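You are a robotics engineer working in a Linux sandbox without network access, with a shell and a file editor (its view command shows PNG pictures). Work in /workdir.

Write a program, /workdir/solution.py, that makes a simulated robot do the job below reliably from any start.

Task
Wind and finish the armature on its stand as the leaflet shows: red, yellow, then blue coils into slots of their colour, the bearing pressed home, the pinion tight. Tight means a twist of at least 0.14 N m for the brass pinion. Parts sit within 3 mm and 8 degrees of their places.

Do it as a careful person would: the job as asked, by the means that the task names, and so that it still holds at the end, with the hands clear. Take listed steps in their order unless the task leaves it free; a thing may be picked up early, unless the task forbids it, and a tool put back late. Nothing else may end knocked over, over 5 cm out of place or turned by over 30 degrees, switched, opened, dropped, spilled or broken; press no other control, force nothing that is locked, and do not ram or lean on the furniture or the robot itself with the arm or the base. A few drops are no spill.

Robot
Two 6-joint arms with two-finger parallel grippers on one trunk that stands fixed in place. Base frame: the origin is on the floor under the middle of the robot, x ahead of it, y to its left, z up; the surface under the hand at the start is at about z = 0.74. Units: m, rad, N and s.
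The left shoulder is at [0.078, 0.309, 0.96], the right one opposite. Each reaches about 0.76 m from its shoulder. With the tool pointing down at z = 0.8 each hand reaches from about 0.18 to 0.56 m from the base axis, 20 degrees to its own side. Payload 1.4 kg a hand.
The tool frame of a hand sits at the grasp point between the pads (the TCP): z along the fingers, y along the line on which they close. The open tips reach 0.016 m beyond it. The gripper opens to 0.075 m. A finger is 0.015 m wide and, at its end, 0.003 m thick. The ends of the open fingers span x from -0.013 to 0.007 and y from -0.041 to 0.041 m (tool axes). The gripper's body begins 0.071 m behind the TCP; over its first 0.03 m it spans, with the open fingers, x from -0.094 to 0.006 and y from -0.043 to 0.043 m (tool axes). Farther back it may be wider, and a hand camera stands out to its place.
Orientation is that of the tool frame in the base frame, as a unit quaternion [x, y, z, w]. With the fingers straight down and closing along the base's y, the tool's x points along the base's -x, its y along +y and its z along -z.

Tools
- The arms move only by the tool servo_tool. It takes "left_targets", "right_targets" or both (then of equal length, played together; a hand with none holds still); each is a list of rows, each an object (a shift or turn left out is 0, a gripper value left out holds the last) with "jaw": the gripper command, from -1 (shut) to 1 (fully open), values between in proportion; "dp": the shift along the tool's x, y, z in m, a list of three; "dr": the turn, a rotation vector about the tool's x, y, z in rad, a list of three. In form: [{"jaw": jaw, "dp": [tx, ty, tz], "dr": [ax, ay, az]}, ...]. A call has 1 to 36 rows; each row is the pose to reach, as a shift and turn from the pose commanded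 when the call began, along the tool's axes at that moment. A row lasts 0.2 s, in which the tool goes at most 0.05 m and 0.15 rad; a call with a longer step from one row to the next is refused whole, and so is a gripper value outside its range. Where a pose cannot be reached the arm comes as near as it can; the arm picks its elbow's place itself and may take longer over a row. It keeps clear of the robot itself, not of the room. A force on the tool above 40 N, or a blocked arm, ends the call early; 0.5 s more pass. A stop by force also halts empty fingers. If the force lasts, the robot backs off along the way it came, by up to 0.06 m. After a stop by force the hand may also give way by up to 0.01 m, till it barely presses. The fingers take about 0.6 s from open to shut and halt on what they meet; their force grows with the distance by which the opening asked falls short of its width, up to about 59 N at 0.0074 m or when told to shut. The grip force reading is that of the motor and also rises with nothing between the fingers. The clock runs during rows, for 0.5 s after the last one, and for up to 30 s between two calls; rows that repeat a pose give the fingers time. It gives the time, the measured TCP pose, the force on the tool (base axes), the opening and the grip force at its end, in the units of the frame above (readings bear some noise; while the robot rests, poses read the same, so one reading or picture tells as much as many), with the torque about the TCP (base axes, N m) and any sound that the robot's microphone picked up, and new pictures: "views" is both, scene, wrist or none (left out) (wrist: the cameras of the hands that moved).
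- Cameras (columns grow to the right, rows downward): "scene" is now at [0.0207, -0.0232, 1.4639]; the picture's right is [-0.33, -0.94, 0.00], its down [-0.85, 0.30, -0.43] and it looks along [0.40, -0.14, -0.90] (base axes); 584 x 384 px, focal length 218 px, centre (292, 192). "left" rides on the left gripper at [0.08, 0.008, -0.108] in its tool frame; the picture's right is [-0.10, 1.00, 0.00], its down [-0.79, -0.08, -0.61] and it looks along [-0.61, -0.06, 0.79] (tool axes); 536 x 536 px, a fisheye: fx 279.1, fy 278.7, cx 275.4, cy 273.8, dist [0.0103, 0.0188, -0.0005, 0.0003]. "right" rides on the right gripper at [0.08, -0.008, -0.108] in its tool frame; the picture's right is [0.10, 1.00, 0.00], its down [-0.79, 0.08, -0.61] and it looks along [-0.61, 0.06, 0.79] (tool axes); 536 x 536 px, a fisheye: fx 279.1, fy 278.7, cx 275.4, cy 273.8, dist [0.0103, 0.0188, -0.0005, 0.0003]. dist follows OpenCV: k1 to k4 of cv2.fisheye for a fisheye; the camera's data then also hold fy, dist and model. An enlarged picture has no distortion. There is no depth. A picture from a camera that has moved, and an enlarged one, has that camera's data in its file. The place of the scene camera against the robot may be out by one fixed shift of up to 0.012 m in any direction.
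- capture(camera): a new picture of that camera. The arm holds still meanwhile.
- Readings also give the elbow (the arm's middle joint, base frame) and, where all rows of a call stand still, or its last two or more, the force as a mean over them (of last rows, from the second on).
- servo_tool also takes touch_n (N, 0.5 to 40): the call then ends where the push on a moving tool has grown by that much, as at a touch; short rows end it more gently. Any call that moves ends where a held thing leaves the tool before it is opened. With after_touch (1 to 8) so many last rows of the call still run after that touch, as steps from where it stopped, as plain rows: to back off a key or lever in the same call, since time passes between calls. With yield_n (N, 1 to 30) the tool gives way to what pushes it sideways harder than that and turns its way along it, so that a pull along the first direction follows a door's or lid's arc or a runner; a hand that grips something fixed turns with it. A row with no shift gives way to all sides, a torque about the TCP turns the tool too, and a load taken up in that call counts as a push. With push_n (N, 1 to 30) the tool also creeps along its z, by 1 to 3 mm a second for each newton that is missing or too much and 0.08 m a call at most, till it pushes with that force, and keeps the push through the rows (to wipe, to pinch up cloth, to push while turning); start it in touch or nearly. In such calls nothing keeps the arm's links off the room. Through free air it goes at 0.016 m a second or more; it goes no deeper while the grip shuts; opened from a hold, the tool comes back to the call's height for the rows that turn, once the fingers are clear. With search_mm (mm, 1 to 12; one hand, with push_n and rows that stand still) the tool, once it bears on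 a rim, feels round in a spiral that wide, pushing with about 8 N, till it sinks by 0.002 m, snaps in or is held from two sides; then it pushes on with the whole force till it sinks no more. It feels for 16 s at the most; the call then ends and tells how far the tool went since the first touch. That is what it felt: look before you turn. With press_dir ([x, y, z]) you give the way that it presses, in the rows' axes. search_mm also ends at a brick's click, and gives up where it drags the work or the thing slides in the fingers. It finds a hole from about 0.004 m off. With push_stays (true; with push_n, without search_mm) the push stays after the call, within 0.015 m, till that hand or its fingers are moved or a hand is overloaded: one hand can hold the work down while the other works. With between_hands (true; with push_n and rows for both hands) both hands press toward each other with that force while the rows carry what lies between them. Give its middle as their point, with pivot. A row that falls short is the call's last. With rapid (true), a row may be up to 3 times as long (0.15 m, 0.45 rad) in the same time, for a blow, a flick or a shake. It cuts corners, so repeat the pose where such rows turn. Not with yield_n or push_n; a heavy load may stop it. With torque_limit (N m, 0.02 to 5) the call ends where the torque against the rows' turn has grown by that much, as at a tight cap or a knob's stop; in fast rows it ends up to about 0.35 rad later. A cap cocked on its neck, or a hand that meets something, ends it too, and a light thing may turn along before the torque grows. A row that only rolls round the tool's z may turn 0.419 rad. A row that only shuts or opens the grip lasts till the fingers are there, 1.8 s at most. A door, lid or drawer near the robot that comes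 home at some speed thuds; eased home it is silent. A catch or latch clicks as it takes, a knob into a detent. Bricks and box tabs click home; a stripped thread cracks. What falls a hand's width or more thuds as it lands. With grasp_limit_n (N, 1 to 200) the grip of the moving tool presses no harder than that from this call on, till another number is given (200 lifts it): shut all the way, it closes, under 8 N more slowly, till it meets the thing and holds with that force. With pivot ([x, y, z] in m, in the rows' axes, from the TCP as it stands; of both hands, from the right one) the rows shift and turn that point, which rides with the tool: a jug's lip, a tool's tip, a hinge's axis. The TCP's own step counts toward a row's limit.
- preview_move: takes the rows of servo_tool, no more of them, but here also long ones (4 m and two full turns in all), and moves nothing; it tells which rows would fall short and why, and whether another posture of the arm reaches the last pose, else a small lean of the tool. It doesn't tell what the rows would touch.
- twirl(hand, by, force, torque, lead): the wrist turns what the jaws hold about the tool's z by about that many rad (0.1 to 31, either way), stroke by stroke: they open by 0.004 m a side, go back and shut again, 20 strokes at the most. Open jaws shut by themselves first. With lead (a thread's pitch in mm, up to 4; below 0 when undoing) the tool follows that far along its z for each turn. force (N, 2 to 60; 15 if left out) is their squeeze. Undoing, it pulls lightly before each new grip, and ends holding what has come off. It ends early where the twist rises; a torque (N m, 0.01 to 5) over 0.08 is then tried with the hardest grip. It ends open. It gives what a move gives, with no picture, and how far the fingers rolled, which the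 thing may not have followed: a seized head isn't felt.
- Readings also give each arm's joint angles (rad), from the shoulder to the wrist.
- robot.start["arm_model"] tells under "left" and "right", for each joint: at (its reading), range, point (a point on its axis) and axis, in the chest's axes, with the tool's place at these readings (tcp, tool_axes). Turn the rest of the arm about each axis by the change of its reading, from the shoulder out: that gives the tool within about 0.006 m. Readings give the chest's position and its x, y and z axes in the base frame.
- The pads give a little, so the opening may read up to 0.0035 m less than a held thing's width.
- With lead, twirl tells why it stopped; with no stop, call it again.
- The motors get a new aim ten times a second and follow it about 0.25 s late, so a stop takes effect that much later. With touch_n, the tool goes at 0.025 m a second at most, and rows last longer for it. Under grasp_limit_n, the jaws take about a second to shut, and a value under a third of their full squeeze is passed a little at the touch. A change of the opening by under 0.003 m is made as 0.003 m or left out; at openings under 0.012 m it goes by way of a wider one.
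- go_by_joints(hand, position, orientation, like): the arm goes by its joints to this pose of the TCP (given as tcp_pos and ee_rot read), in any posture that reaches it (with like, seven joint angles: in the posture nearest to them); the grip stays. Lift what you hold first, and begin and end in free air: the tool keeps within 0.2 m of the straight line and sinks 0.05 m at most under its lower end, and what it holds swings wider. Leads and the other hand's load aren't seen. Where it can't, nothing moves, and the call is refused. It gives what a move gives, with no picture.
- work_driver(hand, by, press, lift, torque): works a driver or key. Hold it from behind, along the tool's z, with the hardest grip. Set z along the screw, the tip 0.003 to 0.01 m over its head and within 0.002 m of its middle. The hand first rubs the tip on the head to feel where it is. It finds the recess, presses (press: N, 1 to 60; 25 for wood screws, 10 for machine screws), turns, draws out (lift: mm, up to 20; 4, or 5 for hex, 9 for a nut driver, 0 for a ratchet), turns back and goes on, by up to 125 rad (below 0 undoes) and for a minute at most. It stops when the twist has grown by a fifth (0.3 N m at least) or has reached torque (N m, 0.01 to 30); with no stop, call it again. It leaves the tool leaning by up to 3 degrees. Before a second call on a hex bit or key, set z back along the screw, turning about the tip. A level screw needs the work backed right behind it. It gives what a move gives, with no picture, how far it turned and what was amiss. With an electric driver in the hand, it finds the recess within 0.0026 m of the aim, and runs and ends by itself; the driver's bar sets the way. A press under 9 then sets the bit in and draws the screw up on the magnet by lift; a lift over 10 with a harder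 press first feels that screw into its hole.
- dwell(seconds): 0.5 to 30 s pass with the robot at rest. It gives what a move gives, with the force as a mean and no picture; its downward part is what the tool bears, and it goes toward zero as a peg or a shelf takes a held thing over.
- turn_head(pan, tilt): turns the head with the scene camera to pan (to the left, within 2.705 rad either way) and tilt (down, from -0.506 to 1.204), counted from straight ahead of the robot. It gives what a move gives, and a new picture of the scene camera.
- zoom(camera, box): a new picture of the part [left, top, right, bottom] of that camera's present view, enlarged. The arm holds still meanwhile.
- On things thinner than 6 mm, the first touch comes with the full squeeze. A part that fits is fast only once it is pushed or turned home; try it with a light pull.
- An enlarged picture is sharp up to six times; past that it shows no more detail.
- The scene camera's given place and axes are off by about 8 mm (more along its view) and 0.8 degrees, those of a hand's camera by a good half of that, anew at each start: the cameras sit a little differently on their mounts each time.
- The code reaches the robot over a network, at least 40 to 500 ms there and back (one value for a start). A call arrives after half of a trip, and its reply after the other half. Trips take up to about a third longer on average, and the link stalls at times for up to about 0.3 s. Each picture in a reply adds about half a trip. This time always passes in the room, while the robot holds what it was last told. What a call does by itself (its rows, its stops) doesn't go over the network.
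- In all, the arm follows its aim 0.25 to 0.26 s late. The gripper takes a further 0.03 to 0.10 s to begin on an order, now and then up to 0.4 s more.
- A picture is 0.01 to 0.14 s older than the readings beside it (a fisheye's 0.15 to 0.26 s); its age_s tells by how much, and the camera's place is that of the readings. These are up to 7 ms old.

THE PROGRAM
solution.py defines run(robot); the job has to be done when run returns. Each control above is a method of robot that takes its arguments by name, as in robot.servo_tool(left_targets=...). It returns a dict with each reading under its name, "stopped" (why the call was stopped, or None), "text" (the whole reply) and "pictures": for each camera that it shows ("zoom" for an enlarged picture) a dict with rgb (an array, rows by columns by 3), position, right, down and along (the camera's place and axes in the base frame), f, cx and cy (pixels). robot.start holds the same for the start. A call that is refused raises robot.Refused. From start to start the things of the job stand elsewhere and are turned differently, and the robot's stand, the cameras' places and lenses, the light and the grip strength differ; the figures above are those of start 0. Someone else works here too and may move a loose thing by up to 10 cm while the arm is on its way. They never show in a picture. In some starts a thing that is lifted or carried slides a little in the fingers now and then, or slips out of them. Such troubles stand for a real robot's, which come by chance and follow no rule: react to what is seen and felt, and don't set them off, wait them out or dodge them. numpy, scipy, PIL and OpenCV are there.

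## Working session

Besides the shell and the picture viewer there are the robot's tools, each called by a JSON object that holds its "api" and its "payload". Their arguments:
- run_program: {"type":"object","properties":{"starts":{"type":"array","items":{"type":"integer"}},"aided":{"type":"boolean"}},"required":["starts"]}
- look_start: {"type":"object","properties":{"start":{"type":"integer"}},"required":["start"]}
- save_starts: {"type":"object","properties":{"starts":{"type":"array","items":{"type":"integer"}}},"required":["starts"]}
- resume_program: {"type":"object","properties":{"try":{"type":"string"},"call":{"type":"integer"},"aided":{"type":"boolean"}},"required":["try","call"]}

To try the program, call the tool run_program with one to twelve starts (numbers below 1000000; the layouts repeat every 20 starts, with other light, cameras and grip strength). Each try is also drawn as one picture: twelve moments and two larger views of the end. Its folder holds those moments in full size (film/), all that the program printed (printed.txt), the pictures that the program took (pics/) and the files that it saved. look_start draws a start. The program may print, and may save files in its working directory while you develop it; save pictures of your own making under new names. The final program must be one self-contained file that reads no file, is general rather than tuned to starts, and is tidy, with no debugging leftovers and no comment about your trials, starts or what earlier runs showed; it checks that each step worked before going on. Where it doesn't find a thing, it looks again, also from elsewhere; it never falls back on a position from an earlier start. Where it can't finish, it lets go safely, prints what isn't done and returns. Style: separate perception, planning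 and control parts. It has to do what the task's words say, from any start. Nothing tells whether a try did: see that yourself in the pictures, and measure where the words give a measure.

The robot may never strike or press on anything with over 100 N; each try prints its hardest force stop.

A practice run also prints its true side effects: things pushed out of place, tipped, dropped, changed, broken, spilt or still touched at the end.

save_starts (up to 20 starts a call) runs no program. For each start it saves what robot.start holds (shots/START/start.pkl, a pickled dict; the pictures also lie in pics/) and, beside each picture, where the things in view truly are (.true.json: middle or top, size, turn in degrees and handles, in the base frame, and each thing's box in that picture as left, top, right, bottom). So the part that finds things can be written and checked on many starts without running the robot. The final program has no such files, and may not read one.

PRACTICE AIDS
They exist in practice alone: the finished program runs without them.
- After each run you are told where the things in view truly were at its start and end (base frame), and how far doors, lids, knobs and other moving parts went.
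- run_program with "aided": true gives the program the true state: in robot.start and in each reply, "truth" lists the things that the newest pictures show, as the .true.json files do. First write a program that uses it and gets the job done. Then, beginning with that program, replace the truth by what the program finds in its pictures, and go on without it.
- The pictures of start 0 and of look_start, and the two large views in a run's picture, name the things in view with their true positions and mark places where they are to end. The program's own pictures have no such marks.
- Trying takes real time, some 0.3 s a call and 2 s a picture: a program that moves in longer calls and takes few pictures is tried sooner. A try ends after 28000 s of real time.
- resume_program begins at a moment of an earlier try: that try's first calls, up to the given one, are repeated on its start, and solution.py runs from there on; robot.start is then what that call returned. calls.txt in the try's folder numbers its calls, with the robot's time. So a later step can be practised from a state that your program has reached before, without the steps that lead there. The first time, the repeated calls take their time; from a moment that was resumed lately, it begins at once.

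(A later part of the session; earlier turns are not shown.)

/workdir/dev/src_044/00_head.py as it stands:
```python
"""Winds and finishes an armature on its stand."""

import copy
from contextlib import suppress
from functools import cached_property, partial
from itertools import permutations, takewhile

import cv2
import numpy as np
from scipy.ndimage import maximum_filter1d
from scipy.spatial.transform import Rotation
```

```bash
cd /workdir; cat src/00_head.py src/10_geometry.py src/20_fit.py src/30_shapes.py
```

```text
"""Winds and finishes an armature on its stand."""

import copy
from collections import namedtuple
from contextlib import suppress
from functools import cache, cached_property, partial
from itertools import permutations, product, takewhile

import cv2
import numpy as np
from scipy.ndimage import maximum_filter1d
from scipy.spatial.transform import Rotation


# ======================================================================================
# Geometry: a pose is a 4 x 4 matrix, lengths are in metres
# ======================================================================================

MM = 1e-3
DEG = np.pi / 180
X, Y, Z = np.eye(3)
ORIGIN = np.zeros(3)


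def rotation(vector):
    return Rotation.from_rotvec(np.asarray(vector, float)).as_matrix()


def rotation_vector(matrix):
    return Rotation.from_matrix(matrix).as_rotvec()


def pose(position=ORIGIN, axes=np.eye(3)):
    result = np.eye(4)
    result[:3, :3], result[:3, 3] = axes, position
    return result


def inverse(frame):
    return pose(-frame[:3, :3].T @ frame[:3, 3], frame[:3, :3].T)


def apply(frame, points):
    return np.asarray(points) @ frame[:3, :3].T + frame[:3, 3]


def upright(position, heading=0.0):
    return pose(position, rotation(heading * Z))


def shifted(frame, shift):
    return pose(frame[:3, 3] + shift, frame[:3, :3])


def nudged(frame, step):
    """The frame shifted by step[:3] and turned about its origin by step[3:] (outer axes)."""
    return pose(frame[:3, 3] + step[:3], rotation(step[3:]) @ frame[:3, :3])


def turned(frame, point, turn):
    """The frame turned about a point, both given in its own axes."""
    return frame @ pose(point, rotation(turn)) @ pose(-point)


def difference(goal, frame):
    """The step that nudges frame onto goal."""
    return np.r_[goal[:3, 3] - frame[:3, 3], rotation_vector(goal[:3, :3] @ frame[:3, :3].T)]


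def unit(vectors):
    return vectors / (np.linalg.norm(vectors, axis=-1, keepdims=True) + 1e-12)


def norm(vector):
    return float(np.linalg.norm(vector))


def wrap(angle, period=2 * np.pi):
    return (angle + period / 2) % period - period / 2


def heading_of(frame):
    return np.arctan2(frame[1, 0], frame[0, 0])


def lean_of(frame):
    return np.arccos(np.clip(frame[2, 2], -1, 1))


def radial(angles):
    angles = np.asarray(angles, float)
    return np.stack([np.cos(angles), np.sin(angles), np.zeros_like(angles)], -1)


def rectangle(half_x, half_y, height=0.0):
    return np.array([[half_x, half_y, height], [-half_x, half_y, height],
                     [-half_x, -half_y, height], [half_x, -half_y, height]], float)


def rings(*profile, count=72):
    """The corners of a body of revolution, from its (radius, height) profile."""
    out = radial(np.arange(count) * 2 * np.pi / count)
    return np.vstack([out * radius + height * Z for radius, height in profile])


# ======================================================================================
# Perception: pictures, and fitting the outline of a known shape to them
# ======================================================================================

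class View:
    """A white-balanced picture with its camera."""

    def __init__(self, picture, white=np.ones(3)):
        self.rgb = cv2.GaussianBlur(picture["rgb"].astype(np.float32), (0, 0), 0.7)
        self.rgb *= (white.mean() / white).astype(np.float32)
        axes = np.column_stack([picture["right"], picture["down"], picture["along"]])
        self.pose = pose(picture["position"], Rotation.from_matrix(axes).as_matrix())
        self.focal = np.array([picture["f"], picture.get("fy", picture["f"])])
        self.centre = np.array([picture["cx"], picture["cy"]]) - 0.5
        self.dist = picture["dist"] if picture.get("model") == "fisheye" else None
        self.size = np.array(self.rgb.shape[1::-1])

    @cached_property
    def hsv(self):
        return to_hsv(self.rgb)

    @property
    def eye(self):
        return self.pose[:3, 3]

    def project(self, points):
        local = (np.asarray(points) - self.eye) @ self.pose[:3, :3]
        if self.dist is None:
            return self.centre + self.focal * local[..., :2] / np.maximum(local[..., 2:], 1e-4)
        off_axis = np.linalg.norm(local[..., :2], axis=-1, keepdims=True) + 1e-12
        angle = np.arctan2(off_axis, local[..., 2:])
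        bent = angle * np.polyval(np.r_[self.dist[::-1], 1.0], angle ** 2)
        return self.centre + self.focal * bent * local[..., :2] / off_axis

    def ray(self, pixels):
        flat = (np.asarray(pixels, float) - self.centre) / self.focal
        if self.dist is not None:
            bent = np.linalg.norm(flat, axis=-1, keepdims=True) + 1e-12
            angle = bent
            for _ in range(8):
                angle = bent / np.polyval(np.r_[self.dist[::-1], 1.0], angle ** 2)
            flat = flat / bent * np.tan(np.minimum(angle, 1.5))
        return unit(np.concatenate([flat, np.ones_like(flat[..., :1])], -1)) @ self.pose[:3, :3].T

    def on_level(self, pixels, height):
        """Where the rays of these pixels meet the level plane at this height."""
        rays = self.ray(pixels)
        return self.eye + rays * (height - self.eye[2]) / np.minimum(rays[..., 2:], -1e-3)

    def shows(self, pixels, border=4):
        return np.all((pixels > border) & (pixels < self.size - 1 - border), axis=-1)

    def pixels_per_metre(self, point):
        side = unit(np.cross(point - self.eye, self.pose[:3, 1])) * MM
        return norm(self.project(point + side) - self.project(point)) / MM

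    def sample(self, pixels):
        grid = pixels.astype(np.float32)
        return cv2.remap(self.rgb, grid[..., 0], grid[..., 1], cv2.INTER_LINEAR, borderMode=cv2.BORDER_REPLICATE)

    def colours_at(self, pixels):
        index = np.clip(np.rint(pixels).astype(int), 0, self.size - 1)
        return self.hsv[index[..., 1], index[..., 0]]


def to_hsv(rgb):
    return cv2.cvtColor(np.ascontiguousarray(rgb, np.float32), cv2.COLOR_RGB2HSV)


def colour(hue, spread, least, most=1.0, darkest=14.0):
    """A test on HSV values for a range of hue and saturation."""
    def test(hsv):
        return ((np.abs(wrap(hsv[..., 0] - hue, 360.0)) <= spread) & (hsv[..., 1] >= least)
                & (hsv[..., 1] <= most) & (hsv[..., 2] >= darkest))
    return test


def border_of(inside):
    """An edge test: this colour on the inner side and another on the outer."""
    return lambda a, b: inside(a) & ~inside(b)


def between(outside, ratio):
    """An edge test: this colour on the outer side, and the inner side darker by this ratio."""
    return lambda a, b: outside(b) & (a[..., 2] < ratio * b[..., 2])


def brighter(ratio, inside=None):
    """An edge test: the inner side is brighter by this ratio (darker, for a ratio under 1)."""
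    def test(a, b):
        step = a[..., 2] > ratio * b[..., 2] if ratio > 1 else a[..., 2] < ratio * b[..., 2]
        return step if inside is None else step & inside(a)
    return test


class Outline:
    """Points on the visible edges of a shape, in its own frame, as seen from an eye.

    Each point has the edge's direction, a direction into the inner side and a colour test.
    Sizes are given in millimetres.
    """

    def __init__(self, eye):
        self.eye = eye / MM
        self.tests, self.rows = [], []

    def add(self, points, along, inward, test):
        if test not in self.tests:
            self.tests.append(test)
        kind = np.full((len(points), 1), self.tests.index(test))
        self.rows.append(np.hstack([points, np.broadcast_to(along, points.shape),
                                    np.broadcast_to(inward, points.shape), kind]))

    def line(self, start, end, inward, test, gap=1.5):
        start, end = np.asarray(start, float), np.asarray(end, float)
        count = max(1, int(round(norm(end - start) / gap)))
        share = (np.arange(count)[:, None] + 0.5) / count
        self.add(start + share * (end - start), unit(end - start), inward, test)

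    def loop(self, corners, test, gap=1.5, trim=0.1):
        """A flat convex face; the edges stop short of its corners."""
        corners = np.asarray(corners, float)
        for start, end in zip(corners, np.roll(corners, -1, 0)):
            cut = trim * (end - start)
            self.line(start + cut, end - cut, unit(corners.mean(0) - (start + end) / 2), test, gap)

    def silhouette(self, corners, test, count=60):
        """The rim of the convex body that these corners span."""
        middle = corners.mean(0)
        ahead = unit(middle - self.eye)
        side = unit(np.cross(ahead, Z + 0.01 * X))
        seen = (corners - self.eye) @ np.column_stack([side, np.cross(ahead, side), ahead])
        flat = (seen[:, :2] / seen[:, 2:] * 1e3).astype(np.float32)
        order = cv2.convexHull(flat, returnPoints=False).ravel()
        order = np.roll(order, -order.argmin())
        order = np.r_[order, order[0]]
        run = np.r_[0, np.cumsum(np.linalg.norm(np.diff(flat[order].astype(float), axis=0), axis=1))]
        spots = np.interp((np.arange(count) + 0.5) / count * run[-1], run, np.arange(len(order)))
        starts, ends = corners[order[spots.astype(int)]], corners[order[spots.astype(int) + 1]]
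        points = starts + (spots % 1)[:, None] * (ends - starts)
        self.add(points, unit(ends - starts), unit(middle - points), test)

    def sweep(self, sections, test, gap=1.5):
        """The two rims of a bar that runs through these cross-sections."""
        for first, second in zip(sections, sections[1:]):
            way = second.mean(0) - first.mean(0)
            across = np.cross(way, first.mean(0) - self.eye)
            if norm(across) > 0.3 * norm(way) * norm(first.mean(0) - self.eye):
                for side in (unit(across), -unit(across)):
                    outmost = ((first + second) @ side).argmax()
                    self.line(first[outmost], second[outmost], -side, test, gap)

    def circle(self, radius, height, test, inward=(-1, 0), side=0, count=60):
        """A level circle; inward is (outward, upward); side 1 or -1 keeps its near or far part."""
        out = radial((np.arange(count) + 0.5) * 2 * np.pi / count)
        if side:
            out = out[side * (out @ self.eye - radius) > 0.1 * norm(self.eye[:2])]
        self.add(out * radius + height * Z, np.cross(Z, out), inward[0] * out + inward[1] * Z, test)

    def flanks(self, radius, low, high, test, gap=1.5):
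        """The two straight sides of an upright cylinder."""
        distance = norm(self.eye[:2])
        if distance > 1.5 * radius:
            for sign in (-1, 1):
                out = radial(np.arctan2(self.eye[1], self.eye[0]) + sign * np.arccos(radius / distance))
                self.line(out * radius + low * Z, out * radius + high * Z, -out, test, gap)

    def hide(self, radius, low, high):
        """Drops the points so far that lie behind this upright cylinder."""
        rows = np.vstack(self.rows)
        start, way = rows[:, :3], self.eye - rows[:, :3]
        square = (way[:, :2] ** 2).sum(1) + 1e-9
        nearest = -(start[:, :2] * way[:, :2]).sum(1) / square
        half = np.sqrt(np.maximum(nearest ** 2 - ((start[:, :2] ** 2).sum(1) - radius ** 2) / square, 0))
        levels = (np.array([[low], [high]]) - start[:, 2]) / (way[:, 2] + 1e-9)
        enter = np.maximum(np.maximum(nearest - half, levels.min(0)), 0)
        leave = np.minimum(np.minimum(nearest + half, levels.max(0)), 1)
        self.rows = [rows[leave <= enter]]


class Probes:
    """The outline of a shape laid over a view: short scan lines across its edges."""

    SIDE = 3

    def __init__(self, view, shape, frame):
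        outline = shape(apply(inverse(frame), view.eye))
        rows = np.vstack(outline.rows)
        points = rows[:, :3] * MM
        pixels, along, inward = (view.project(apply(frame, points + 0.1 * MM * way))
                                 for way in (0, rows[:, 3:6], rows[:, 6:9]))
        along = along - pixels
        step = 0.1 * MM * view.pixels_per_metre(frame[:3, 3])
        normals = unit(along[:, ::-1] * (1, -1))
        facing = ((inward - pixels) * normals).sum(1)
        keep = view.shows(pixels) & (np.linalg.norm(along, axis=1) > 0.15 * step) & (np.abs(facing) > 0.08 * step)
        self.view, self.tests, self.kinds = view, outline.tests, rows[keep, 9]
        self.points, self.pixels = points[keep], pixels[keep]
        self.normals = (-np.sign(facing)[:, None] * normals)[keep]

    def passes(self, inner, outer):
        passed = np.zeros(inner.shape[:-1], bool)
        for kind, test in enumerate(self.tests):
            rows = self.kinds == kind
            passed[rows] = test(inner[rows], outer[rows])
        return passed

    def best_shift(self, reach, stride):
        """The shift in the picture, within reach, at which most colour tests pass, and their share."""
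        steps = np.arange(-(reach // stride), reach // stride + 1) * stride
        shifts = np.stack(np.meshgrid(steps, steps), -1).reshape(-1, 2)
        if not len(self.points):
            return np.zeros(2), 0.0
        spots, side = self.pixels[:, None] + shifts, max(stride, 2.0) * self.normals[:, None]
        score = self.passes(self.view.colours_at(spots - side), self.view.colours_at(spots + side)).mean(0)
        score = cv2.GaussianBlur(score.reshape(len(steps), -1), (0, 0), 0.6).ravel()
        return shifts[score.argmax()], score.max()

    def scan(self, reach):
        """Finds along each scan line the colour steps that pass its test, as offsets in pixels."""
        self.offsets = np.full((len(self.points), 1), 1e3)
        if not len(self.points):
            return
        steps = np.arange(-reach - self.SIDE, reach + self.SIDE + 1)
        lines = self.pixels[:, None] + steps[:, None] * self.normals[:, None]
        across = self.normals[:, None, ::-1] * (1, -1)
        profile = sum(self.view.sample(lines + k * across) for k in (-1.2, 0, 1.2)) / 3
        slope = np.pad(profile[:, 2:] - profile[:, :-2], ((0, 0), (1, 1), (0, 0)))
        slope = np.linalg.norm(slope - 0.6 * slope.mean(-1, keepdims=True), axis=-1)
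        before, here, after = (slope[:, self.SIDE + k:len(steps) - self.SIDE + k] for k in (-1, 0, 1))
        hsv = to_hsv(profile)
        found = (here >= before) & (here > after) & (here > 1.5)
        found &= here > 0.6 * maximum_filter1d(slope, 7, axis=1)[:, self.SIDE:-self.SIDE]
        found &= self.passes(hsv[:, :-2 * self.SIDE], hsv[:, 2 * self.SIDE:]) & self.view.shows(lines[:, self.SIDE:-self.SIDE])
        peak = 0.5 * (before - after) / np.minimum(before - 2 * here + after, -1e-6)
        self.offsets = np.where(found, steps[self.SIDE:-self.SIDE] + peak, 1e3)

    def offsets_at(self, frame):
        return ((self.view.project(apply(frame, self.points)) - self.pixels) * self.normals).sum(1)

    def misses(self, frame):
        """How far each point lies from the nearest step on its scan line."""
        gaps = self.offsets - self.offsets_at(frame)[:, None]
        return gaps[np.arange(len(gaps)), np.abs(gaps).argmin(1)]


class Fit:
    """A fitted pose, the share of the outline that supports it in each view, and its doubt."""

    def __init__(self, frame, shares, doubt):
        self.pose, self.shares, self.doubt = frame, shares, doubt
        self.share = float(np.mean(shares))


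def spread(shift, lean, turn):
    """How far a pose may be from its guess: in millimetres, and degrees of lean and of turn."""
    return np.r_[np.broadcast_to(shift, 3) * MM, lean * DEG, lean * DEG, turn * DEG]


def slide_onto(view, shape, guess, reach):
    """The guess moved across the view, by up to reach, to where its outline matches best."""
    scale = view.pixels_per_metre(guess[:3, 3])
    pixels = max(reach * scale, 4.0)
    shift, score = Probes(view, shape, guess).best_shift(pixels, float(np.clip(pixels / 16, 1.5, 5)))
    ray = view.ray(view.project(guess[:3, 3]) + shift)
    return pose(view.eye + ray * norm(guess[:3, 3] - view.eye), guess[:3, :3]), score


def fit_shape(views, shape, guess, leeway, reach=2 * MM, start=None):
    """The pose at which the shape's outline lies on the edges in the views.

    The leeway holds it to the guess along the shape's own axes; reach is how far edges are sought.
    """
    frame = guess if start is None else start
    to_own = np.kron(np.eye(2), guess[:3, :3].T) / leeway[:, None]
    for share_of_reach in (1.0, 0.5, 0.25, 0.0):
        probes = [Probes(view, shape, frame) for view in views]
        widths = [max(2.5, share_of_reach * reach * view.pixels_per_metre(frame[:3, 3])) for view in views]
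        for probe, width in zip(probes, widths):
            probe.scan(int(width) + 2)
        slopes = [np.column_stack([(probe.offsets_at(nudged(frame, 1e-5 * e)) - probe.offsets_at(frame)) / 1e-5
                                   for e in np.eye(6)]) for probe in probes]
        for narrowing in (1.2, 1.0, 0.8, 0.7, 0.6):
            normal, pull = to_own.T @ to_own, to_own.T @ to_own @ difference(guess, frame)
            for probe, slope, width in zip(probes, slopes, widths):
                misses = probe.misses(frame)
                weights = np.maximum(1 - (misses / (narrowing * width)) ** 2, 0) ** 2 / max(1.0, 0.4 * width) ** 2
                normal += slope.T @ (weights[:, None] * slope)
                pull += slope.T @ (weights * misses)
            frame = nudged(frame, np.linalg.solve(normal, pull))
    shares = [np.mean(np.abs(probe.misses(frame)) < 1.2) if len(probe.points) > 10 else 0.0 for probe in probes]
    return Fit(frame, shares, np.sqrt(np.diag(np.linalg.inv(normal))))


def locate(view, shape, guess, leeway, reach):
    """Finds a shape within reach of where it is guessed to be."""
    start, _ = slide_onto(view, shape, guess, reach)
    return fit_shape([view], shape, guess, leeway, min(reach / 2, 3 * MM), start)


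# ======================================================================================
# Perception: the shapes of the things (millimetres, each in its own frame, z up)
# ======================================================================================

is_red = colour(0, 11, 0.45)
is_yellow = colour(50, 9, 0.55)
is_blue = colour(222, 14, 0.45)
is_stand_blue = colour(203, 22, 0.17, 0.75)
is_copper = colour(20, 10, 0.45)
is_wood = colour(32, 9, 0.27, 0.68)
is_teal = colour(168, 13, 0.35)
is_green = colour(148, 18, 0.2, darkest=8)
is_brass = colour(41, 8, 0.45)
is_cream = colour(50, 18, 0.13, 0.48)
COIL_COLOURS = {"red": is_red, "yellow": is_yellow, "blue": is_blue}

LIGHTER, DARKER, MUCH_DARKER = brighter(1.15), brighter(0.87), brighter(0.72)
EDGE_OF = {tint: border_of(tint) for tint in (is_red, is_yellow, is_blue, is_stand_blue, is_wood,
                                              is_teal, is_green, is_brass, is_cream)}
HOLE_IN = {tint: between(tint, 0.7) for tint in (is_red, is_yellow, is_blue, is_wood)}
BOSS_FOOT, BOSS_RIM = brighter(0.9, is_stand_blue), brighter(1.15, is_stand_blue)


def on_stand(inner, outer):
    return ~is_stand_blue(inner) & is_stand_blue(outer)


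def copper_edge(inner, outer):
    other = (outer[..., 1] < inner[..., 1] - 0.13) | (np.abs(wrap(outer[..., 0] - inner[..., 0], 360.0)) > 13)
    return is_copper(inner) & other


def any_edge(inner, outer):
    return (np.abs(inner[..., 2] - outer[..., 2]) > 0.08 * outer[..., 2]) | (outer[..., 1] > inner[..., 1] + 0.15)


def fingers_shape(opening, eye):
    """Both fingers at this opening, in the tool's frame."""
    outline, half = Outline(eye), opening / MM / 2
    for side in (-1, 1):
        outer = [(6, side * (half + y), z) for y, z in ((2.94, 14.5), (7.66, -12), (11.78, -22), (16.77, -34))]
        inner = [(x, side * (half + y), z) for x, y, z in ((-4, -0.2, 13), (-15.4, 0.2, 5), (-24.2, 0.7, -5), (-41.9, 1.8, -27))]
        for corners, inward in ((outer, -side * Y), (inner, side * Y)):
            for start, end in zip(corners, corners[1:]):
                outline.line(start, end, inward, MUCH_DARKER)
        outline.line((5.5, side * (half + 0.9), 16), (5.5, side * (half + 2.1), 16), -Z, MUCH_DARKER, 0.3)
    return outline


def stand_shape(eye):
    """Origin on the bench under the socket; the socket's slot runs along y."""
    outline = Outline(eye)
    outline.silhouette(np.vstack([rectangle(50 - dx, 60 - dy, z) for dx, dy, z in (
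        (0, 2.5, 0), (2.5, 0, 0), (0, 2.5, 6.9), (2.5, 0, 6.9), (1.8, 1.8, 10.6))]), EDGE_OF[is_stand_blue], 150)
    for corner in rectangle(38, 48):
        outline.silhouette(corner + rings((4.2, 10.6), (4.2, 13.2), (3.6, 13.8), count=6)[:, [1, 0, 2]], on_stand, 18)
    outline.hide(20, 0, 40)
    outline.circle(20.1, 10.6, BOSS_FOOT, (0, 1), side=1)
    outline.circle(20.1, 32.1, BOSS_RIM, side=1)
    outline.silhouette(np.vstack([rectangle(10.5 - cut, 14.9 - cut, z) for cut, z in ((0, 32.3), (0, 39.7), (2.5, 42.2))]),
                       on_stand, 50)
    return outline


SLOTS = [(rotation((75 + 30 * k) * DEG * Z), list(COIL_COLOURS)[k // 2 % 3]) for k in range(12)]


def add_stripes(outline):
    for axes, name in SLOTS:
        edge, (out, side, _) = EDGE_OF[COIL_COLOURS[name]], axes.T
        if out @ (outline.eye - 30 * out) > 0.3 * norm(outline.eye[:2]):
            outline.line(axes @ (30, -1.7, -26.3), axes @ (30, 1.7, -26.3), Z, edge, 1)
            for sign in (-1, 1):
                outline.line(axes @ (30, sign * 2.53, -2), axes @ (30, sign * 2.53, -25.3), -sign * side, edge, 2)


def core_shape(eye, heads=0.0):
    """Origin on the axis at the slots' tops; the cross pin and the red slots lie along y. Coils stand out by heads."""
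    outline = Outline(eye)
    steepness = outline.eye[2] / norm(outline.eye)
    for axes, name in SLOTS:
        tint, (out, side, _) = COIL_COLOURS[name], axes.T
        if steepness > 0.25:
            outline.line(axes @ (16.84, -3.5, 0), axes @ (16.84, 3.5, 0), out, EDGE_OF[tint], 1.3)
            for sign in (-1, 1):
                outline.line(axes @ (19.8, sign * 4.83, 0), axes @ (28, sign * 4.83, 0), -sign * side, EDGE_OF[tint], 1.3)
        if steepness > 0.5:
            outline.loop((rectangle(3.78, 2.37, -1.14) + 23 * X) @ axes.T, HOLE_IN[tint], 1.5, 0.15)
    add_stripes(outline)
    outline.hide(7, 0, 70)
    if heads:
        outline.hide(20, -2, heads - 3)
    return outline


SHAFT_TOP = 66.6


def armature_shape(rings_on, eye):
    """The wound core's stripes and shaft, less what rings (radius, bottom, top) on it or over it hide."""
    outline = Outline(eye)
    add_stripes(outline)
    outline.flanks(5.58, 30, 45.5, any_edge, 1)
    outline.flanks(3.97, 48.5, 55.5, any_edge, 0.7)
    for radius, height in ((7.07, 27.83), (5.58, 28.43), (5.58, 46.06), (4.7, 46.88), (3.97, 47.08)):
        outline.circle(radius, height, any_edge, (0, 1), side=1, count=40)
    outline.circle(3.38, SHAFT_TOP, any_edge, count=24)
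    for ring in rings_on:
        outline.hide(*ring)
    return outline


COIL_HEIGHTS = {"red": 45.0, "yellow": 53.0, "blue": 61.0}
LEG = 22.22


def bar_section(middle, wide, half_wide, half_thick, rounding, thick=Y):
    angles = (np.arange(16) + 0.5) * np.pi / 8
    u = np.sign(np.cos(angles)) * (half_wide - rounding) + rounding * np.cos(angles)
    v = np.sign(np.sin(angles)) * (half_thick - rounding) + rounding * np.sin(angles)
    return np.asarray(middle, float) + np.outer(u, wide) + np.outer(v, thick)


def coil_shape(name, low, eye):
    """Origin between the legs' ends, the head bowed toward y; the legs show from low upward."""
    outline = Outline(eye)
    head, edge = COIL_HEIGHTS[name] - 3.38, EDGE_OF[COIL_COLOURS[name]]
    for side in (-1, 1):
        spine = [((side * LEG, 0, max(low, 4.3)), side * X)]
        for angle, bow in ((0, 0), (30, 0), (60, 0.26), (90, 1.64)):
            out = side * np.cos(angle * DEG) * X + np.sin(angle * DEG) * Z
            spine.append(((side * (LEG - 7.05), bow, head - 7.05) + 7.05 * out, out))
        spine.append(((side * 10.9, 2.96, head), Z))
        point = [] if low else [bar_section((side * LEG, 0, 0.3), side * X, 1.5, 1.0, 0.5)]
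        outline.sweep(point + [bar_section(middle, wide, 2.99, 1.78, 0.9) for middle, wide in spine], copper_edge)
    sleeve = [bar_section((10.07 * t, 4.4 - t * t, head), Z, 3.38, 1.94, 0) for t in np.linspace(-1, 1, 5)]
    outline.sweep(sleeve, edge, 1.2)
    for side, corners in ((-1, sleeve[0][::4]), (1, sleeve[-1][::4])):
        sight = unit(outline.eye - corners.mean(0))
        for start, end in zip(corners, np.roll(corners, -1, 0)):
            if unit((start + end) / 2 - corners.mean(0)) @ sight > 0.3 and abs(sight[0]) < 0.6:
                outline.line(0.85 * start + 0.15 * end, 0.15 * start + 0.85 * end, -side * X, edge, 1.0)
    return outline


RACK_PLACES = 42.0 * (np.arange(6) - 2.5)
RACK_FLOOR, RACK_TOP = 6.0, 22.05


def rack_shape(empty, eye):
    """Origin on the bench under its middle, long along y; the holes of the empty places show."""
    outline = Outline(eye)
    outline.silhouette(np.vstack([rectangle(35.9, 125.7, z) for z in (0, RACK_TOP)]), EDGE_OF[is_wood], 260)
    for place, y in enumerate(RACK_PLACES):
        for x in (-LEG, LEG):
            corners = rectangle(4.5, 3.31, RACK_TOP) + (x, y, 0)
            if place in empty:
                outline.loop(corners, HOLE_IN[is_wood], 0.7, 0.08)
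            else:
                outline.line(corners[0], corners[3], -X, HOLE_IN[is_wood], 1.2)
                outline.line(corners[1], corners[2], X, HOLE_IN[is_wood], 1.2)
    return outline


def tube(radius, height, cut=0.3):
    return rings((radius - cut, 0), (radius, cut), (radius, height - cut), (radius - cut, height))


def band_shape(eye):
    outline = Outline(eye)
    outline.silhouette(tube(29.65, 11.2), EDGE_OF[is_cream], 100)
    outline.circle(27.04, 11.2, EDGE_OF[is_cream], (1, 0), side=1)
    outline.circle(29.31, 10.99, LIGHTER, side=1)
    outline.circle(27.04, 10.99, LIGHTER, (1, 0), side=-1)
    return outline


def collar_shape(eye):
    outline = Outline(eye)
    outline.silhouette(tube(10.59, 7.67), EDGE_OF[is_teal])
    outline.circle(10.55, 7.51, LIGHTER, side=1)
    outline.circle(5.82, 7.46, DARKER)
    return outline


def fan_shape(eye):
    outline = Outline(eye)
    outline.circle(26.84, 0, EDGE_OF[is_green], (-1, 1), side=1, count=160)
    outline.flanks(26.84, 0, 6.19, EDGE_OF[is_green], 1)
    outline.circle(10.05, 9.44, LIGHTER, count=40)
    outline.circle(5.91, 9.24, DARKER, count=40)
    return outline


def bearing_shape(eye):
    outline = Outline(eye)
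    outline.circle(9.21, 8.25, MUCH_DARKER, side=1)
    outline.circle(8.78, 6.76, MUCH_DARKER, side=-1)
    outline.circle(6.1, 7.58, MUCH_DARKER, (1, 0), side=-1, count=40)
    outline.circle(6.39, 6.79, MUCH_DARKER, (1, 0), side=1, count=40)
    outline.circle(4.35, 7.61, DARKER, count=30)
    outline.silhouette(tube(10.99, 8.27, 0.55), any_edge, 50)
    return outline


def pinion_shape(eye):
    outline, top = Outline(eye), 17.56 * Z
    outline.circle(4.36, top[2], any_edge, count=40)
    for out in radial(np.arange(14) * np.pi / 7):
        across, nearness = np.cross(Z, out), out @ unit(outline.eye * (1, 1, 0))
        edge = EDGE_OF[is_brass] if nearness < -0.3 else any_edge
        for side in (-1, 1):
            outline.line(10.77 * out + 1.53 * side * across + top, 12.76 * out + 0.87 * side * across + top, -side * across, edge, 0.8)
        tip = np.array([13.06 * out - 0.53 * across, 13.06 * out + 0.53 * across])
        outline.line(*(tip + top), -out, edge, 0.5)
        if nearness > 0.6:
            outline.line(*(tip + 4.41 * Z), Z, EDGE_OF[is_brass], 0.5)
    return outline


def on_shaft(shape, eye):
    """A ring's shape, less what the shaft through it hides."""
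    outline = shape(eye)
    if shape is not pinion_shape:
        outline.hide(4.4, 0, 40)
    return outline
```

```bash
cd /workdir; cat src/40_find.py src/50_kinematics.py src/55_plan.py
```

```text
# ======================================================================================
# Perception: finding the things on the bench
# ======================================================================================

BENCH = 0.74


def bench_white(picture):
    """The colour that the grey bench has in this picture."""
    view = View(picture)
    spots = np.array([(x, y, BENCH) for x in np.linspace(0.25, 0.55, 20) for y in np.linspace(-0.45, 0.35, 40)])
    pixels = view.project(spots)
    colours = view.sample(pixels[view.shows(pixels)][None])[0]
    return np.median(colours[colours.sum(1) > 0.7 * np.percentile(colours.sum(1), 70)], axis=0)


def patches(view, mask, height, gap):
    """The mask's patches, laid on the level at this height: middle, heading of the width, width, length."""
    size = max(1, int(gap * view.pixels_per_metre(view.on_level(view.size / 2, height))))
    mask = cv2.morphologyEx(mask.astype(np.uint8), cv2.MORPH_CLOSE, np.ones((size, size), np.uint8))
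    found = []
    for contour in cv2.findContours(mask, cv2.RETR_EXTERNAL, cv2.CHAIN_APPROX_NONE)[0]:
        if len(contour) >= 8:
            middle, sides, angle = cv2.minAreaRect(view.on_level(contour[:, 0], height)[:, :2].astype(np.float32))
            found.append((np.array(middle), (angle + 90 * (sides[0] > sides[1])) * DEG, min(sides), max(sides)))
    return found


def tinted(tint):
    return lambda view: tint(view.hsv)


def slot_colours(view):
    return is_red(view.hsv) | is_yellow(view.hsv) | is_blue(view.hsv)


def dark_spots(view):
    light = view.hsv[..., 2]
    size = 2 * int(4 * MM * view.pixels_per_metre(view.on_level(view.size / 2, BENCH))) + 3
    return (light < 0.62 * cv2.morphologyEx(light, cv2.MORPH_CLOSE, np.ones((size, size), np.uint8))) & (view.hsv[..., 1] < 0.3)


class Thing:
    """What a thing looks like. Its patch in a picture lies at some height and has a width and length (mm)."""

    def __init__(self, name, shape, mask, level, widths, lengths, radius, height, headings=(0,), origin=0.0, squared=False):
        self.name, self.shape, self.mask = name, shape, mask
        self.widths, self.lengths = np.array(widths) * MM, np.array(lengths) * MM
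        self.level, self.radius, self.height, self.origin = level * MM, radius * MM, height * MM, origin * MM
        self.headings, self.squared = np.array(headings) * DEG, squared

    def sightings(self, view, allowed=lambda point: True):
        """Where the thing might stand in this view, the likeliest first, with their scores."""
        found = []
        for middle, heading, width, length in patches(view, self.mask(view), BENCH + self.level, 0.2 * self.radius):
            point = np.r_[middle, BENCH + self.origin]
            if self.widths[0] < width < self.widths[1] and self.lengths[0] < length < self.lengths[1] and allowed(point):
                guess, score = self.best_heading(view, upright(point, heading * self.squared), 0.5 * self.radius)
                found.append((on_bench(view, guess, self.origin), score))
        return sorted(found, key=lambda sighting: -sighting[1])

    def best_heading(self, view, guess, reach):
        return max((slide_onto(view, self.shape, guess @ upright(ORIGIN, turn), reach) for turn in self.headings),
                   key=lambda match: match[1])


def on_bench(view, frame, origin):
    """The frame moved along the line of sight till it stands at its height over the bench."""
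    return pose(view.on_level(view.project(frame[:3, 3]), BENCH + origin), frame[:3, :3])


STAND = Thing("stand", stand_shape, tinted(is_stand_blue), 6, (85, 125), (105, 150), 78, 42, squared=True)
RACK = Thing("rack", partial(rack_shape, ()), tinted(is_wood), 14, (60, 135), (225, 300), 60, 67, squared=True)
CORE = Thing("core", core_shape, slot_colours, 92, (35, 80), (50, 105), 30, 169, np.arange(0, 180, 7.5), origin=102)
BAND = Thing("band", band_shape, tinted(is_cream), 6, (25, 75), (48, 90), 29.5, 11.5)
COLLAR = Thing("collar", collar_shape, tinted(is_teal), 4, (12, 28), (15, 36), 10.4, 7.6)
FAN = Thing("fan", fan_shape, tinted(is_green), 4, (35, 64), (43, 72), 26.7, 9.5)
BEARING = Thing("bearing", bearing_shape, dark_spots, 6, (8, 28), (12, 36), 10.7, 8.3)
PINION = Thing("pinion", pinion_shape, tinted(is_brass), 9, (16, 36), (20, 52), 12.8, 17.5, np.arange(0, 25, 4.3))
RINGS = (BAND, COLLAR, FAN, BEARING, PINION)


def in_rack(place, bow):
    """The pose, in the rack's frame, of a coil in this place; bow is 1 or -1."""
    return upright(np.array([0, RACK_PLACES[place], RACK_FLOOR]) * MM, (1 - bow) * np.pi / 2)


def racked_coil(name):
    return partial(coil_shape, name, RACK_TOP - RACK_FLOOR + 2)


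def find_coils(view, rack):
    """The colour and the bow of the coil in each place of the rack that holds one."""
    coils = {}
    for place in range(len(RACK_PLACES)):
        scores = {}
        for name, tint in COIL_COLOURS.items():
            sleeve = np.array([(x, RACK_PLACES[place], RACK_FLOOR + COIL_HEIGHTS[name] - z) for x in range(-8, 9, 2) for z in (0.5, 2, 3.5)])
            if any(tint(view.colours_at(view.project(apply(rack, (sleeve + y * Y) * MM)))).mean() > 0.4 for y in range(-12, 13, 2)):
                for bow in (1, -1):
                    leans = [turned(rack @ in_rack(place, bow), 12 * MM * Z, lean * DEG * X) for lean in (-6, 0, 6)]
                    scores[name, bow] = max(locate(view, racked_coil(name), guess, spread(1.5, 3, 2), 3 * MM).share for guess in leans)
        if scores and max(scores.values()) > 0.45:
            coils[place] = max(scores, key=scores.get)
    return coils


def find_leaflet(view):
    """The two ends of the leaflet's foot, left one first, or None."""
    light = cv2.GaussianBlur(view.hsv[..., 2], (0, 0), 1.0)
    paper = (light > 1.3 * np.median(light[len(light) // 3:])) & (view.hsv[..., 1] < 0.2)
    paper = cv2.morphologyEx(paper.astype(np.uint8), cv2.MORPH_CLOSE, np.ones((5, 5), np.uint8))
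    paper = cv2.morphologyEx(paper, cv2.MORPH_OPEN, np.ones((7, 7), np.uint8))
    for contour in sorted(cv2.findContours(paper, cv2.RETR_EXTERNAL, cv2.CHAIN_APPROX_NONE)[0], key=cv2.contourArea)[::-1]:
        corners = view.on_level(cv2.approxPolyDP(cv2.convexHull(contour), 4, True)[:, 0], BENCH)
        sides = [(a, b) for a, b in zip(corners, np.roll(corners, -1, 0)) if abs(a[1] - b[1]) > 0.15]
        if sides and corners[:, 0].min() > 0.4:
            return sorted(min(sides, key=lambda side: side[0][0] + side[1][0]), key=lambda corner: -corner[1])
    return None


def before_leaflet(foot, eye, point):
    """Whether this point on the bench is in plain view, and not just a picture on the leaflet."""
    if foot is None:
        return True
    left, right = foot
    side = lambda a, b: np.cross(b - a, point - a)[2]
    return side(left, right) < 0 or side(eye, left) > 0.01 or side(eye, right) < -0.01


# ======================================================================================
# Planning: the arm's kinematics
# ======================================================================================

JOINTS = [0, 1, 3, 4, 5, 6]


class Kinematics:
    """One arm's six joints, from the model that the robot gives at the start."""

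    def __init__(self, start, side):
        model, chest = start["arm_model"][side], np.array(start["chest position"])
        self.home = np.array(model["at"])[JOINTS]
        self.low, self.high = np.array(model["range"])[JOINTS].T
        self.points = np.array(model["point"])[JOINTS] + chest
        self.axes = unit(np.array(model["axis"])[JOINTS])
        self.crosses = [np.cross(np.eye(3), axis) for axis in self.axes]
        self.tool = pose(model["tcp"] + chest, Rotation.from_matrix(np.transpose(model["tool_axes"])).as_matrix())

    def corrected(self, errors):
        """The same arm with errors in its six joint readings and in the place of its base."""
        other = copy.copy(self)
        other.home, other.points, other.tool = self.home - errors[:6], self.points + errors[6:], shifted(self.tool, errors[6:])
        return other

    def chain(self, joints):
        """The tool's pose and its Jacobian."""
        link, axes, points = np.eye(4), [], []
        for axis, cross, point, angle in zip(self.axes, self.crosses, self.points, joints - self.home):
            axes.append(link[:3, :3] @ axis)
            points.append(apply(link, point))
            turn = np.eye(3) + np.sin(angle) * cross + (1 - np.cos(angle)) * cross @ cross
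            link = link @ pose(point - turn @ point, turn)
        tool = link @ self.tool
        return tool, np.vstack([np.cross(axes, tool[:3, 3] - np.array(points)).T, np.transpose(axes)])

    def forward(self, joints):
        return self.chain(joints)[0]

    def bearing(self, point):
        """The direction in which the arm reaches out to this point."""
        way = point - self.points[0]
        return np.arctan2(way[1], way[0])

    def solve(self, goal, joints=None):
        """The joint angles for a tool pose, limits aside, or None where the arm is too short."""
        if joints is None:
            bearing = self.bearing(goal[:3, 3])
            turn = wrap(np.arctan2(-goal[0, 1], goal[1, 1]) - bearing)
            joints = np.array([self.axes[0, 2] * bearing, 0.6, 1.3, 1.0, np.pi / 2, np.sign(self.axes[5, 2]) * turn])
        for _ in range(30):
            tool, jacobian = self.chain(joints)
            error = difference(goal, tool)
            if np.abs(error).max() < 1e-6:
                return joints
            step = np.linalg.solve(jacobian.T @ jacobian + 1e-6 * np.eye(6), jacobian.T @ error)
            joints = joints + step * min(1.0, 0.5 / np.abs(step).max())
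        return None

    def margin(self, joints):
        """How far the joints are from their nearest limit; the stretched elbow counts as one."""
        if joints is None:
            return -np.pi
        return min((joints - self.low).min(), (self.high - joints).min(), 0.55 * (joints[2] - 0.3))


def hand_axes(heading, tilt):
    """Fingers down, the camera looking along heading, the tips swung ahead by tilt."""
    return rotation(heading * Z) @ rotation(-tilt * Y) @ np.diag([-1.0, 1.0, -1.0])


# ======================================================================================
# Planning: grasps and routes that keep clear of the things on the bench
# ======================================================================================

TIP, CORNER = np.array([(1.5, 0, 16), (5.5, 0, 16)]) * MM


def spanned(corners, count):
    """Points along the sides of a closed polygon."""
    corners = np.asarray(corners, float)
    return np.vstack([np.linspace(a, b, count, endpoint=False) for a, b in zip(corners, np.roll(corners, -1, 0))])


def hand_points(opening, mount):
    """Points on the fingers, the gripper's body, the wrist and the camera on its stalk, in the tool's frame."""
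    half = opening / MM / 2
    fingers = [spanned([(6, side * y, z), (6, side * (y + thick), z), (back, side * (y + thick), z), (back, side * y, z)], 3)
               for side in (-1, 1) for y, thick, back, z in
               ((half, 3, -5, 16), (half, 5, -15, 5), (half, 8, -28, -10), (half, 14, -42, -27), (half, 22, -62, -45), (half, 30, -94, -62))]
    body = [spanned(rectangle(50, 50, z) - 44 * X, 6) for z in (-71, -105)]
    wrist = rings((36, -135), (36, -170), (42, -210), count=10) - 44.5 * X
    camera = apply(mount, np.vstack([spanned(rectangle(12, 12, z), 2) for z in (-2, -26)]) * MM) / MM
    stalk = [np.linspace(camera.mean(0), (-15, 0, -150), 12) + corner for corner in rectangle(5, 5)[:, ::-1]]
    return np.vstack([*fingers, *body, wrist, camera, *stalk]) * MM


class Obstacles:
    """Named groups of upright blocks, each a level line with a radius and the height of its top."""

    def __init__(self):
        self.groups = {}

    def post(self, name, middle, *profile):
        self.groups[name] = [np.r_[middle[:2], middle[:2], radius * MM, BENCH + top * MM] for radius, top in profile]

    def walls(self, name, frame, *blocks):
        self.groups[name] = [np.r_[apply(frame, np.r_[a, 0] * MM)[:2], apply(frame, np.r_[b, 0] * MM)[:2], radius * MM, BENCH + top * MM]
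                             for a, b, radius, top in blocks]

    def clearance(self, points, but=()):
        blocks = np.array([block for name, group in self.groups.items() if name not in but for block in group])
        way, offset = blocks[:, 2:4] - blocks[:, :2], points[:, None, :2] - blocks[:, :2]
        share = np.clip((offset * way).sum(-1) / ((way ** 2).sum(-1) + 1e-12), 0, 1)
        beside = np.linalg.norm(offset - share[..., None] * way, axis=-1) - blocks[:, 4]
        above = points[:, 2:] - blocks[:, 5]
        return float(np.where((beside > 0) & (above > 0), np.hypot(beside, above), np.maximum(beside, above)).min())


def hand_at(tip, heading, tilt):
    """The tool's pose with the middle of the fingertips at this point."""
    axes = hand_axes(heading, tilt)
    return pose(tip - axes @ TIP, axes)


def within_reach(kinematics, goal):
    """The joints for this pose or, out of reach, for the pose leant outward by as little as will do."""
    across = np.cross(radial(kinematics.bearing(goal[:3, 3])), Z)
    for lean in np.arange(0, 31, 3) * DEG:
        joints = kinematics.solve(nudged(goal, np.r_[ORIGIN, lean * across]))
        if kinematics.margin(joints) > 2 * DEG:
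            return joints
    return None


def nearest_pose(kinematics, goal):
    joints = within_reach(kinematics, goal)
    if joints is None:
        raise Unfinished(f"{goal[:3, 3].round(3)} is out of reach")
    return kinematics.forward(joints)


SEARCH_TILES = [(0.58, -0.2), (0.56, -0.4), (0.4, -0.45), (0.38, -0.25), (0.33, -0.05), (0.58, 0.02), (0.56, 0.25), (0.38, 0.3), (0.4, 0.1)]


def vantage(kinematics, spot):
    """A pose high over the bench from which the hand's camera sees round this spot."""
    bearing = kinematics.bearing(spot)
    return nearest_pose(kinematics, hand_at(spot - 0.1 * radial(bearing) + 0.2 * Z, bearing, 5 * DEG))


def plan_route(kinematics, joints, goal, points, obstacles):
    """Joint waypoints to a goal that keep these points of the hand and its load clear, over the lowest way."""
    def room(first, second):
        count = int(np.abs(second - first).max() / 0.04) + 2
        return min(obstacles.clearance(apply(kinematics.forward(first + share * (second - first)), points))
                   for share in np.linspace(0, 1, count))

    start, end = kinematics.forward(joints), kinematics.forward(goal)
    wanted = [min(0.02, room(ends, ends) - 0.003) for ends in (joints, goal)]
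    if room(joints, goal) > 0.02:
        return [goal]
    for height in np.arange(min(start[2, 3], end[2, 3]), 1.08, 0.015):
        up, down = (within_reach(kinematics, shifted(frame, max(height - frame[2, 3], 0) * Z)) for frame in (start, end))
        if up is None or down is None:
            continue
        if room(up, down) > min(0.02, room(up, up) - 0.002, room(down, down) - 0.002) > 0.008 \
                and room(joints, up) > wanted[0] and room(down, goal) > wanted[1]:
            return [up, down, goal]
    return None
```

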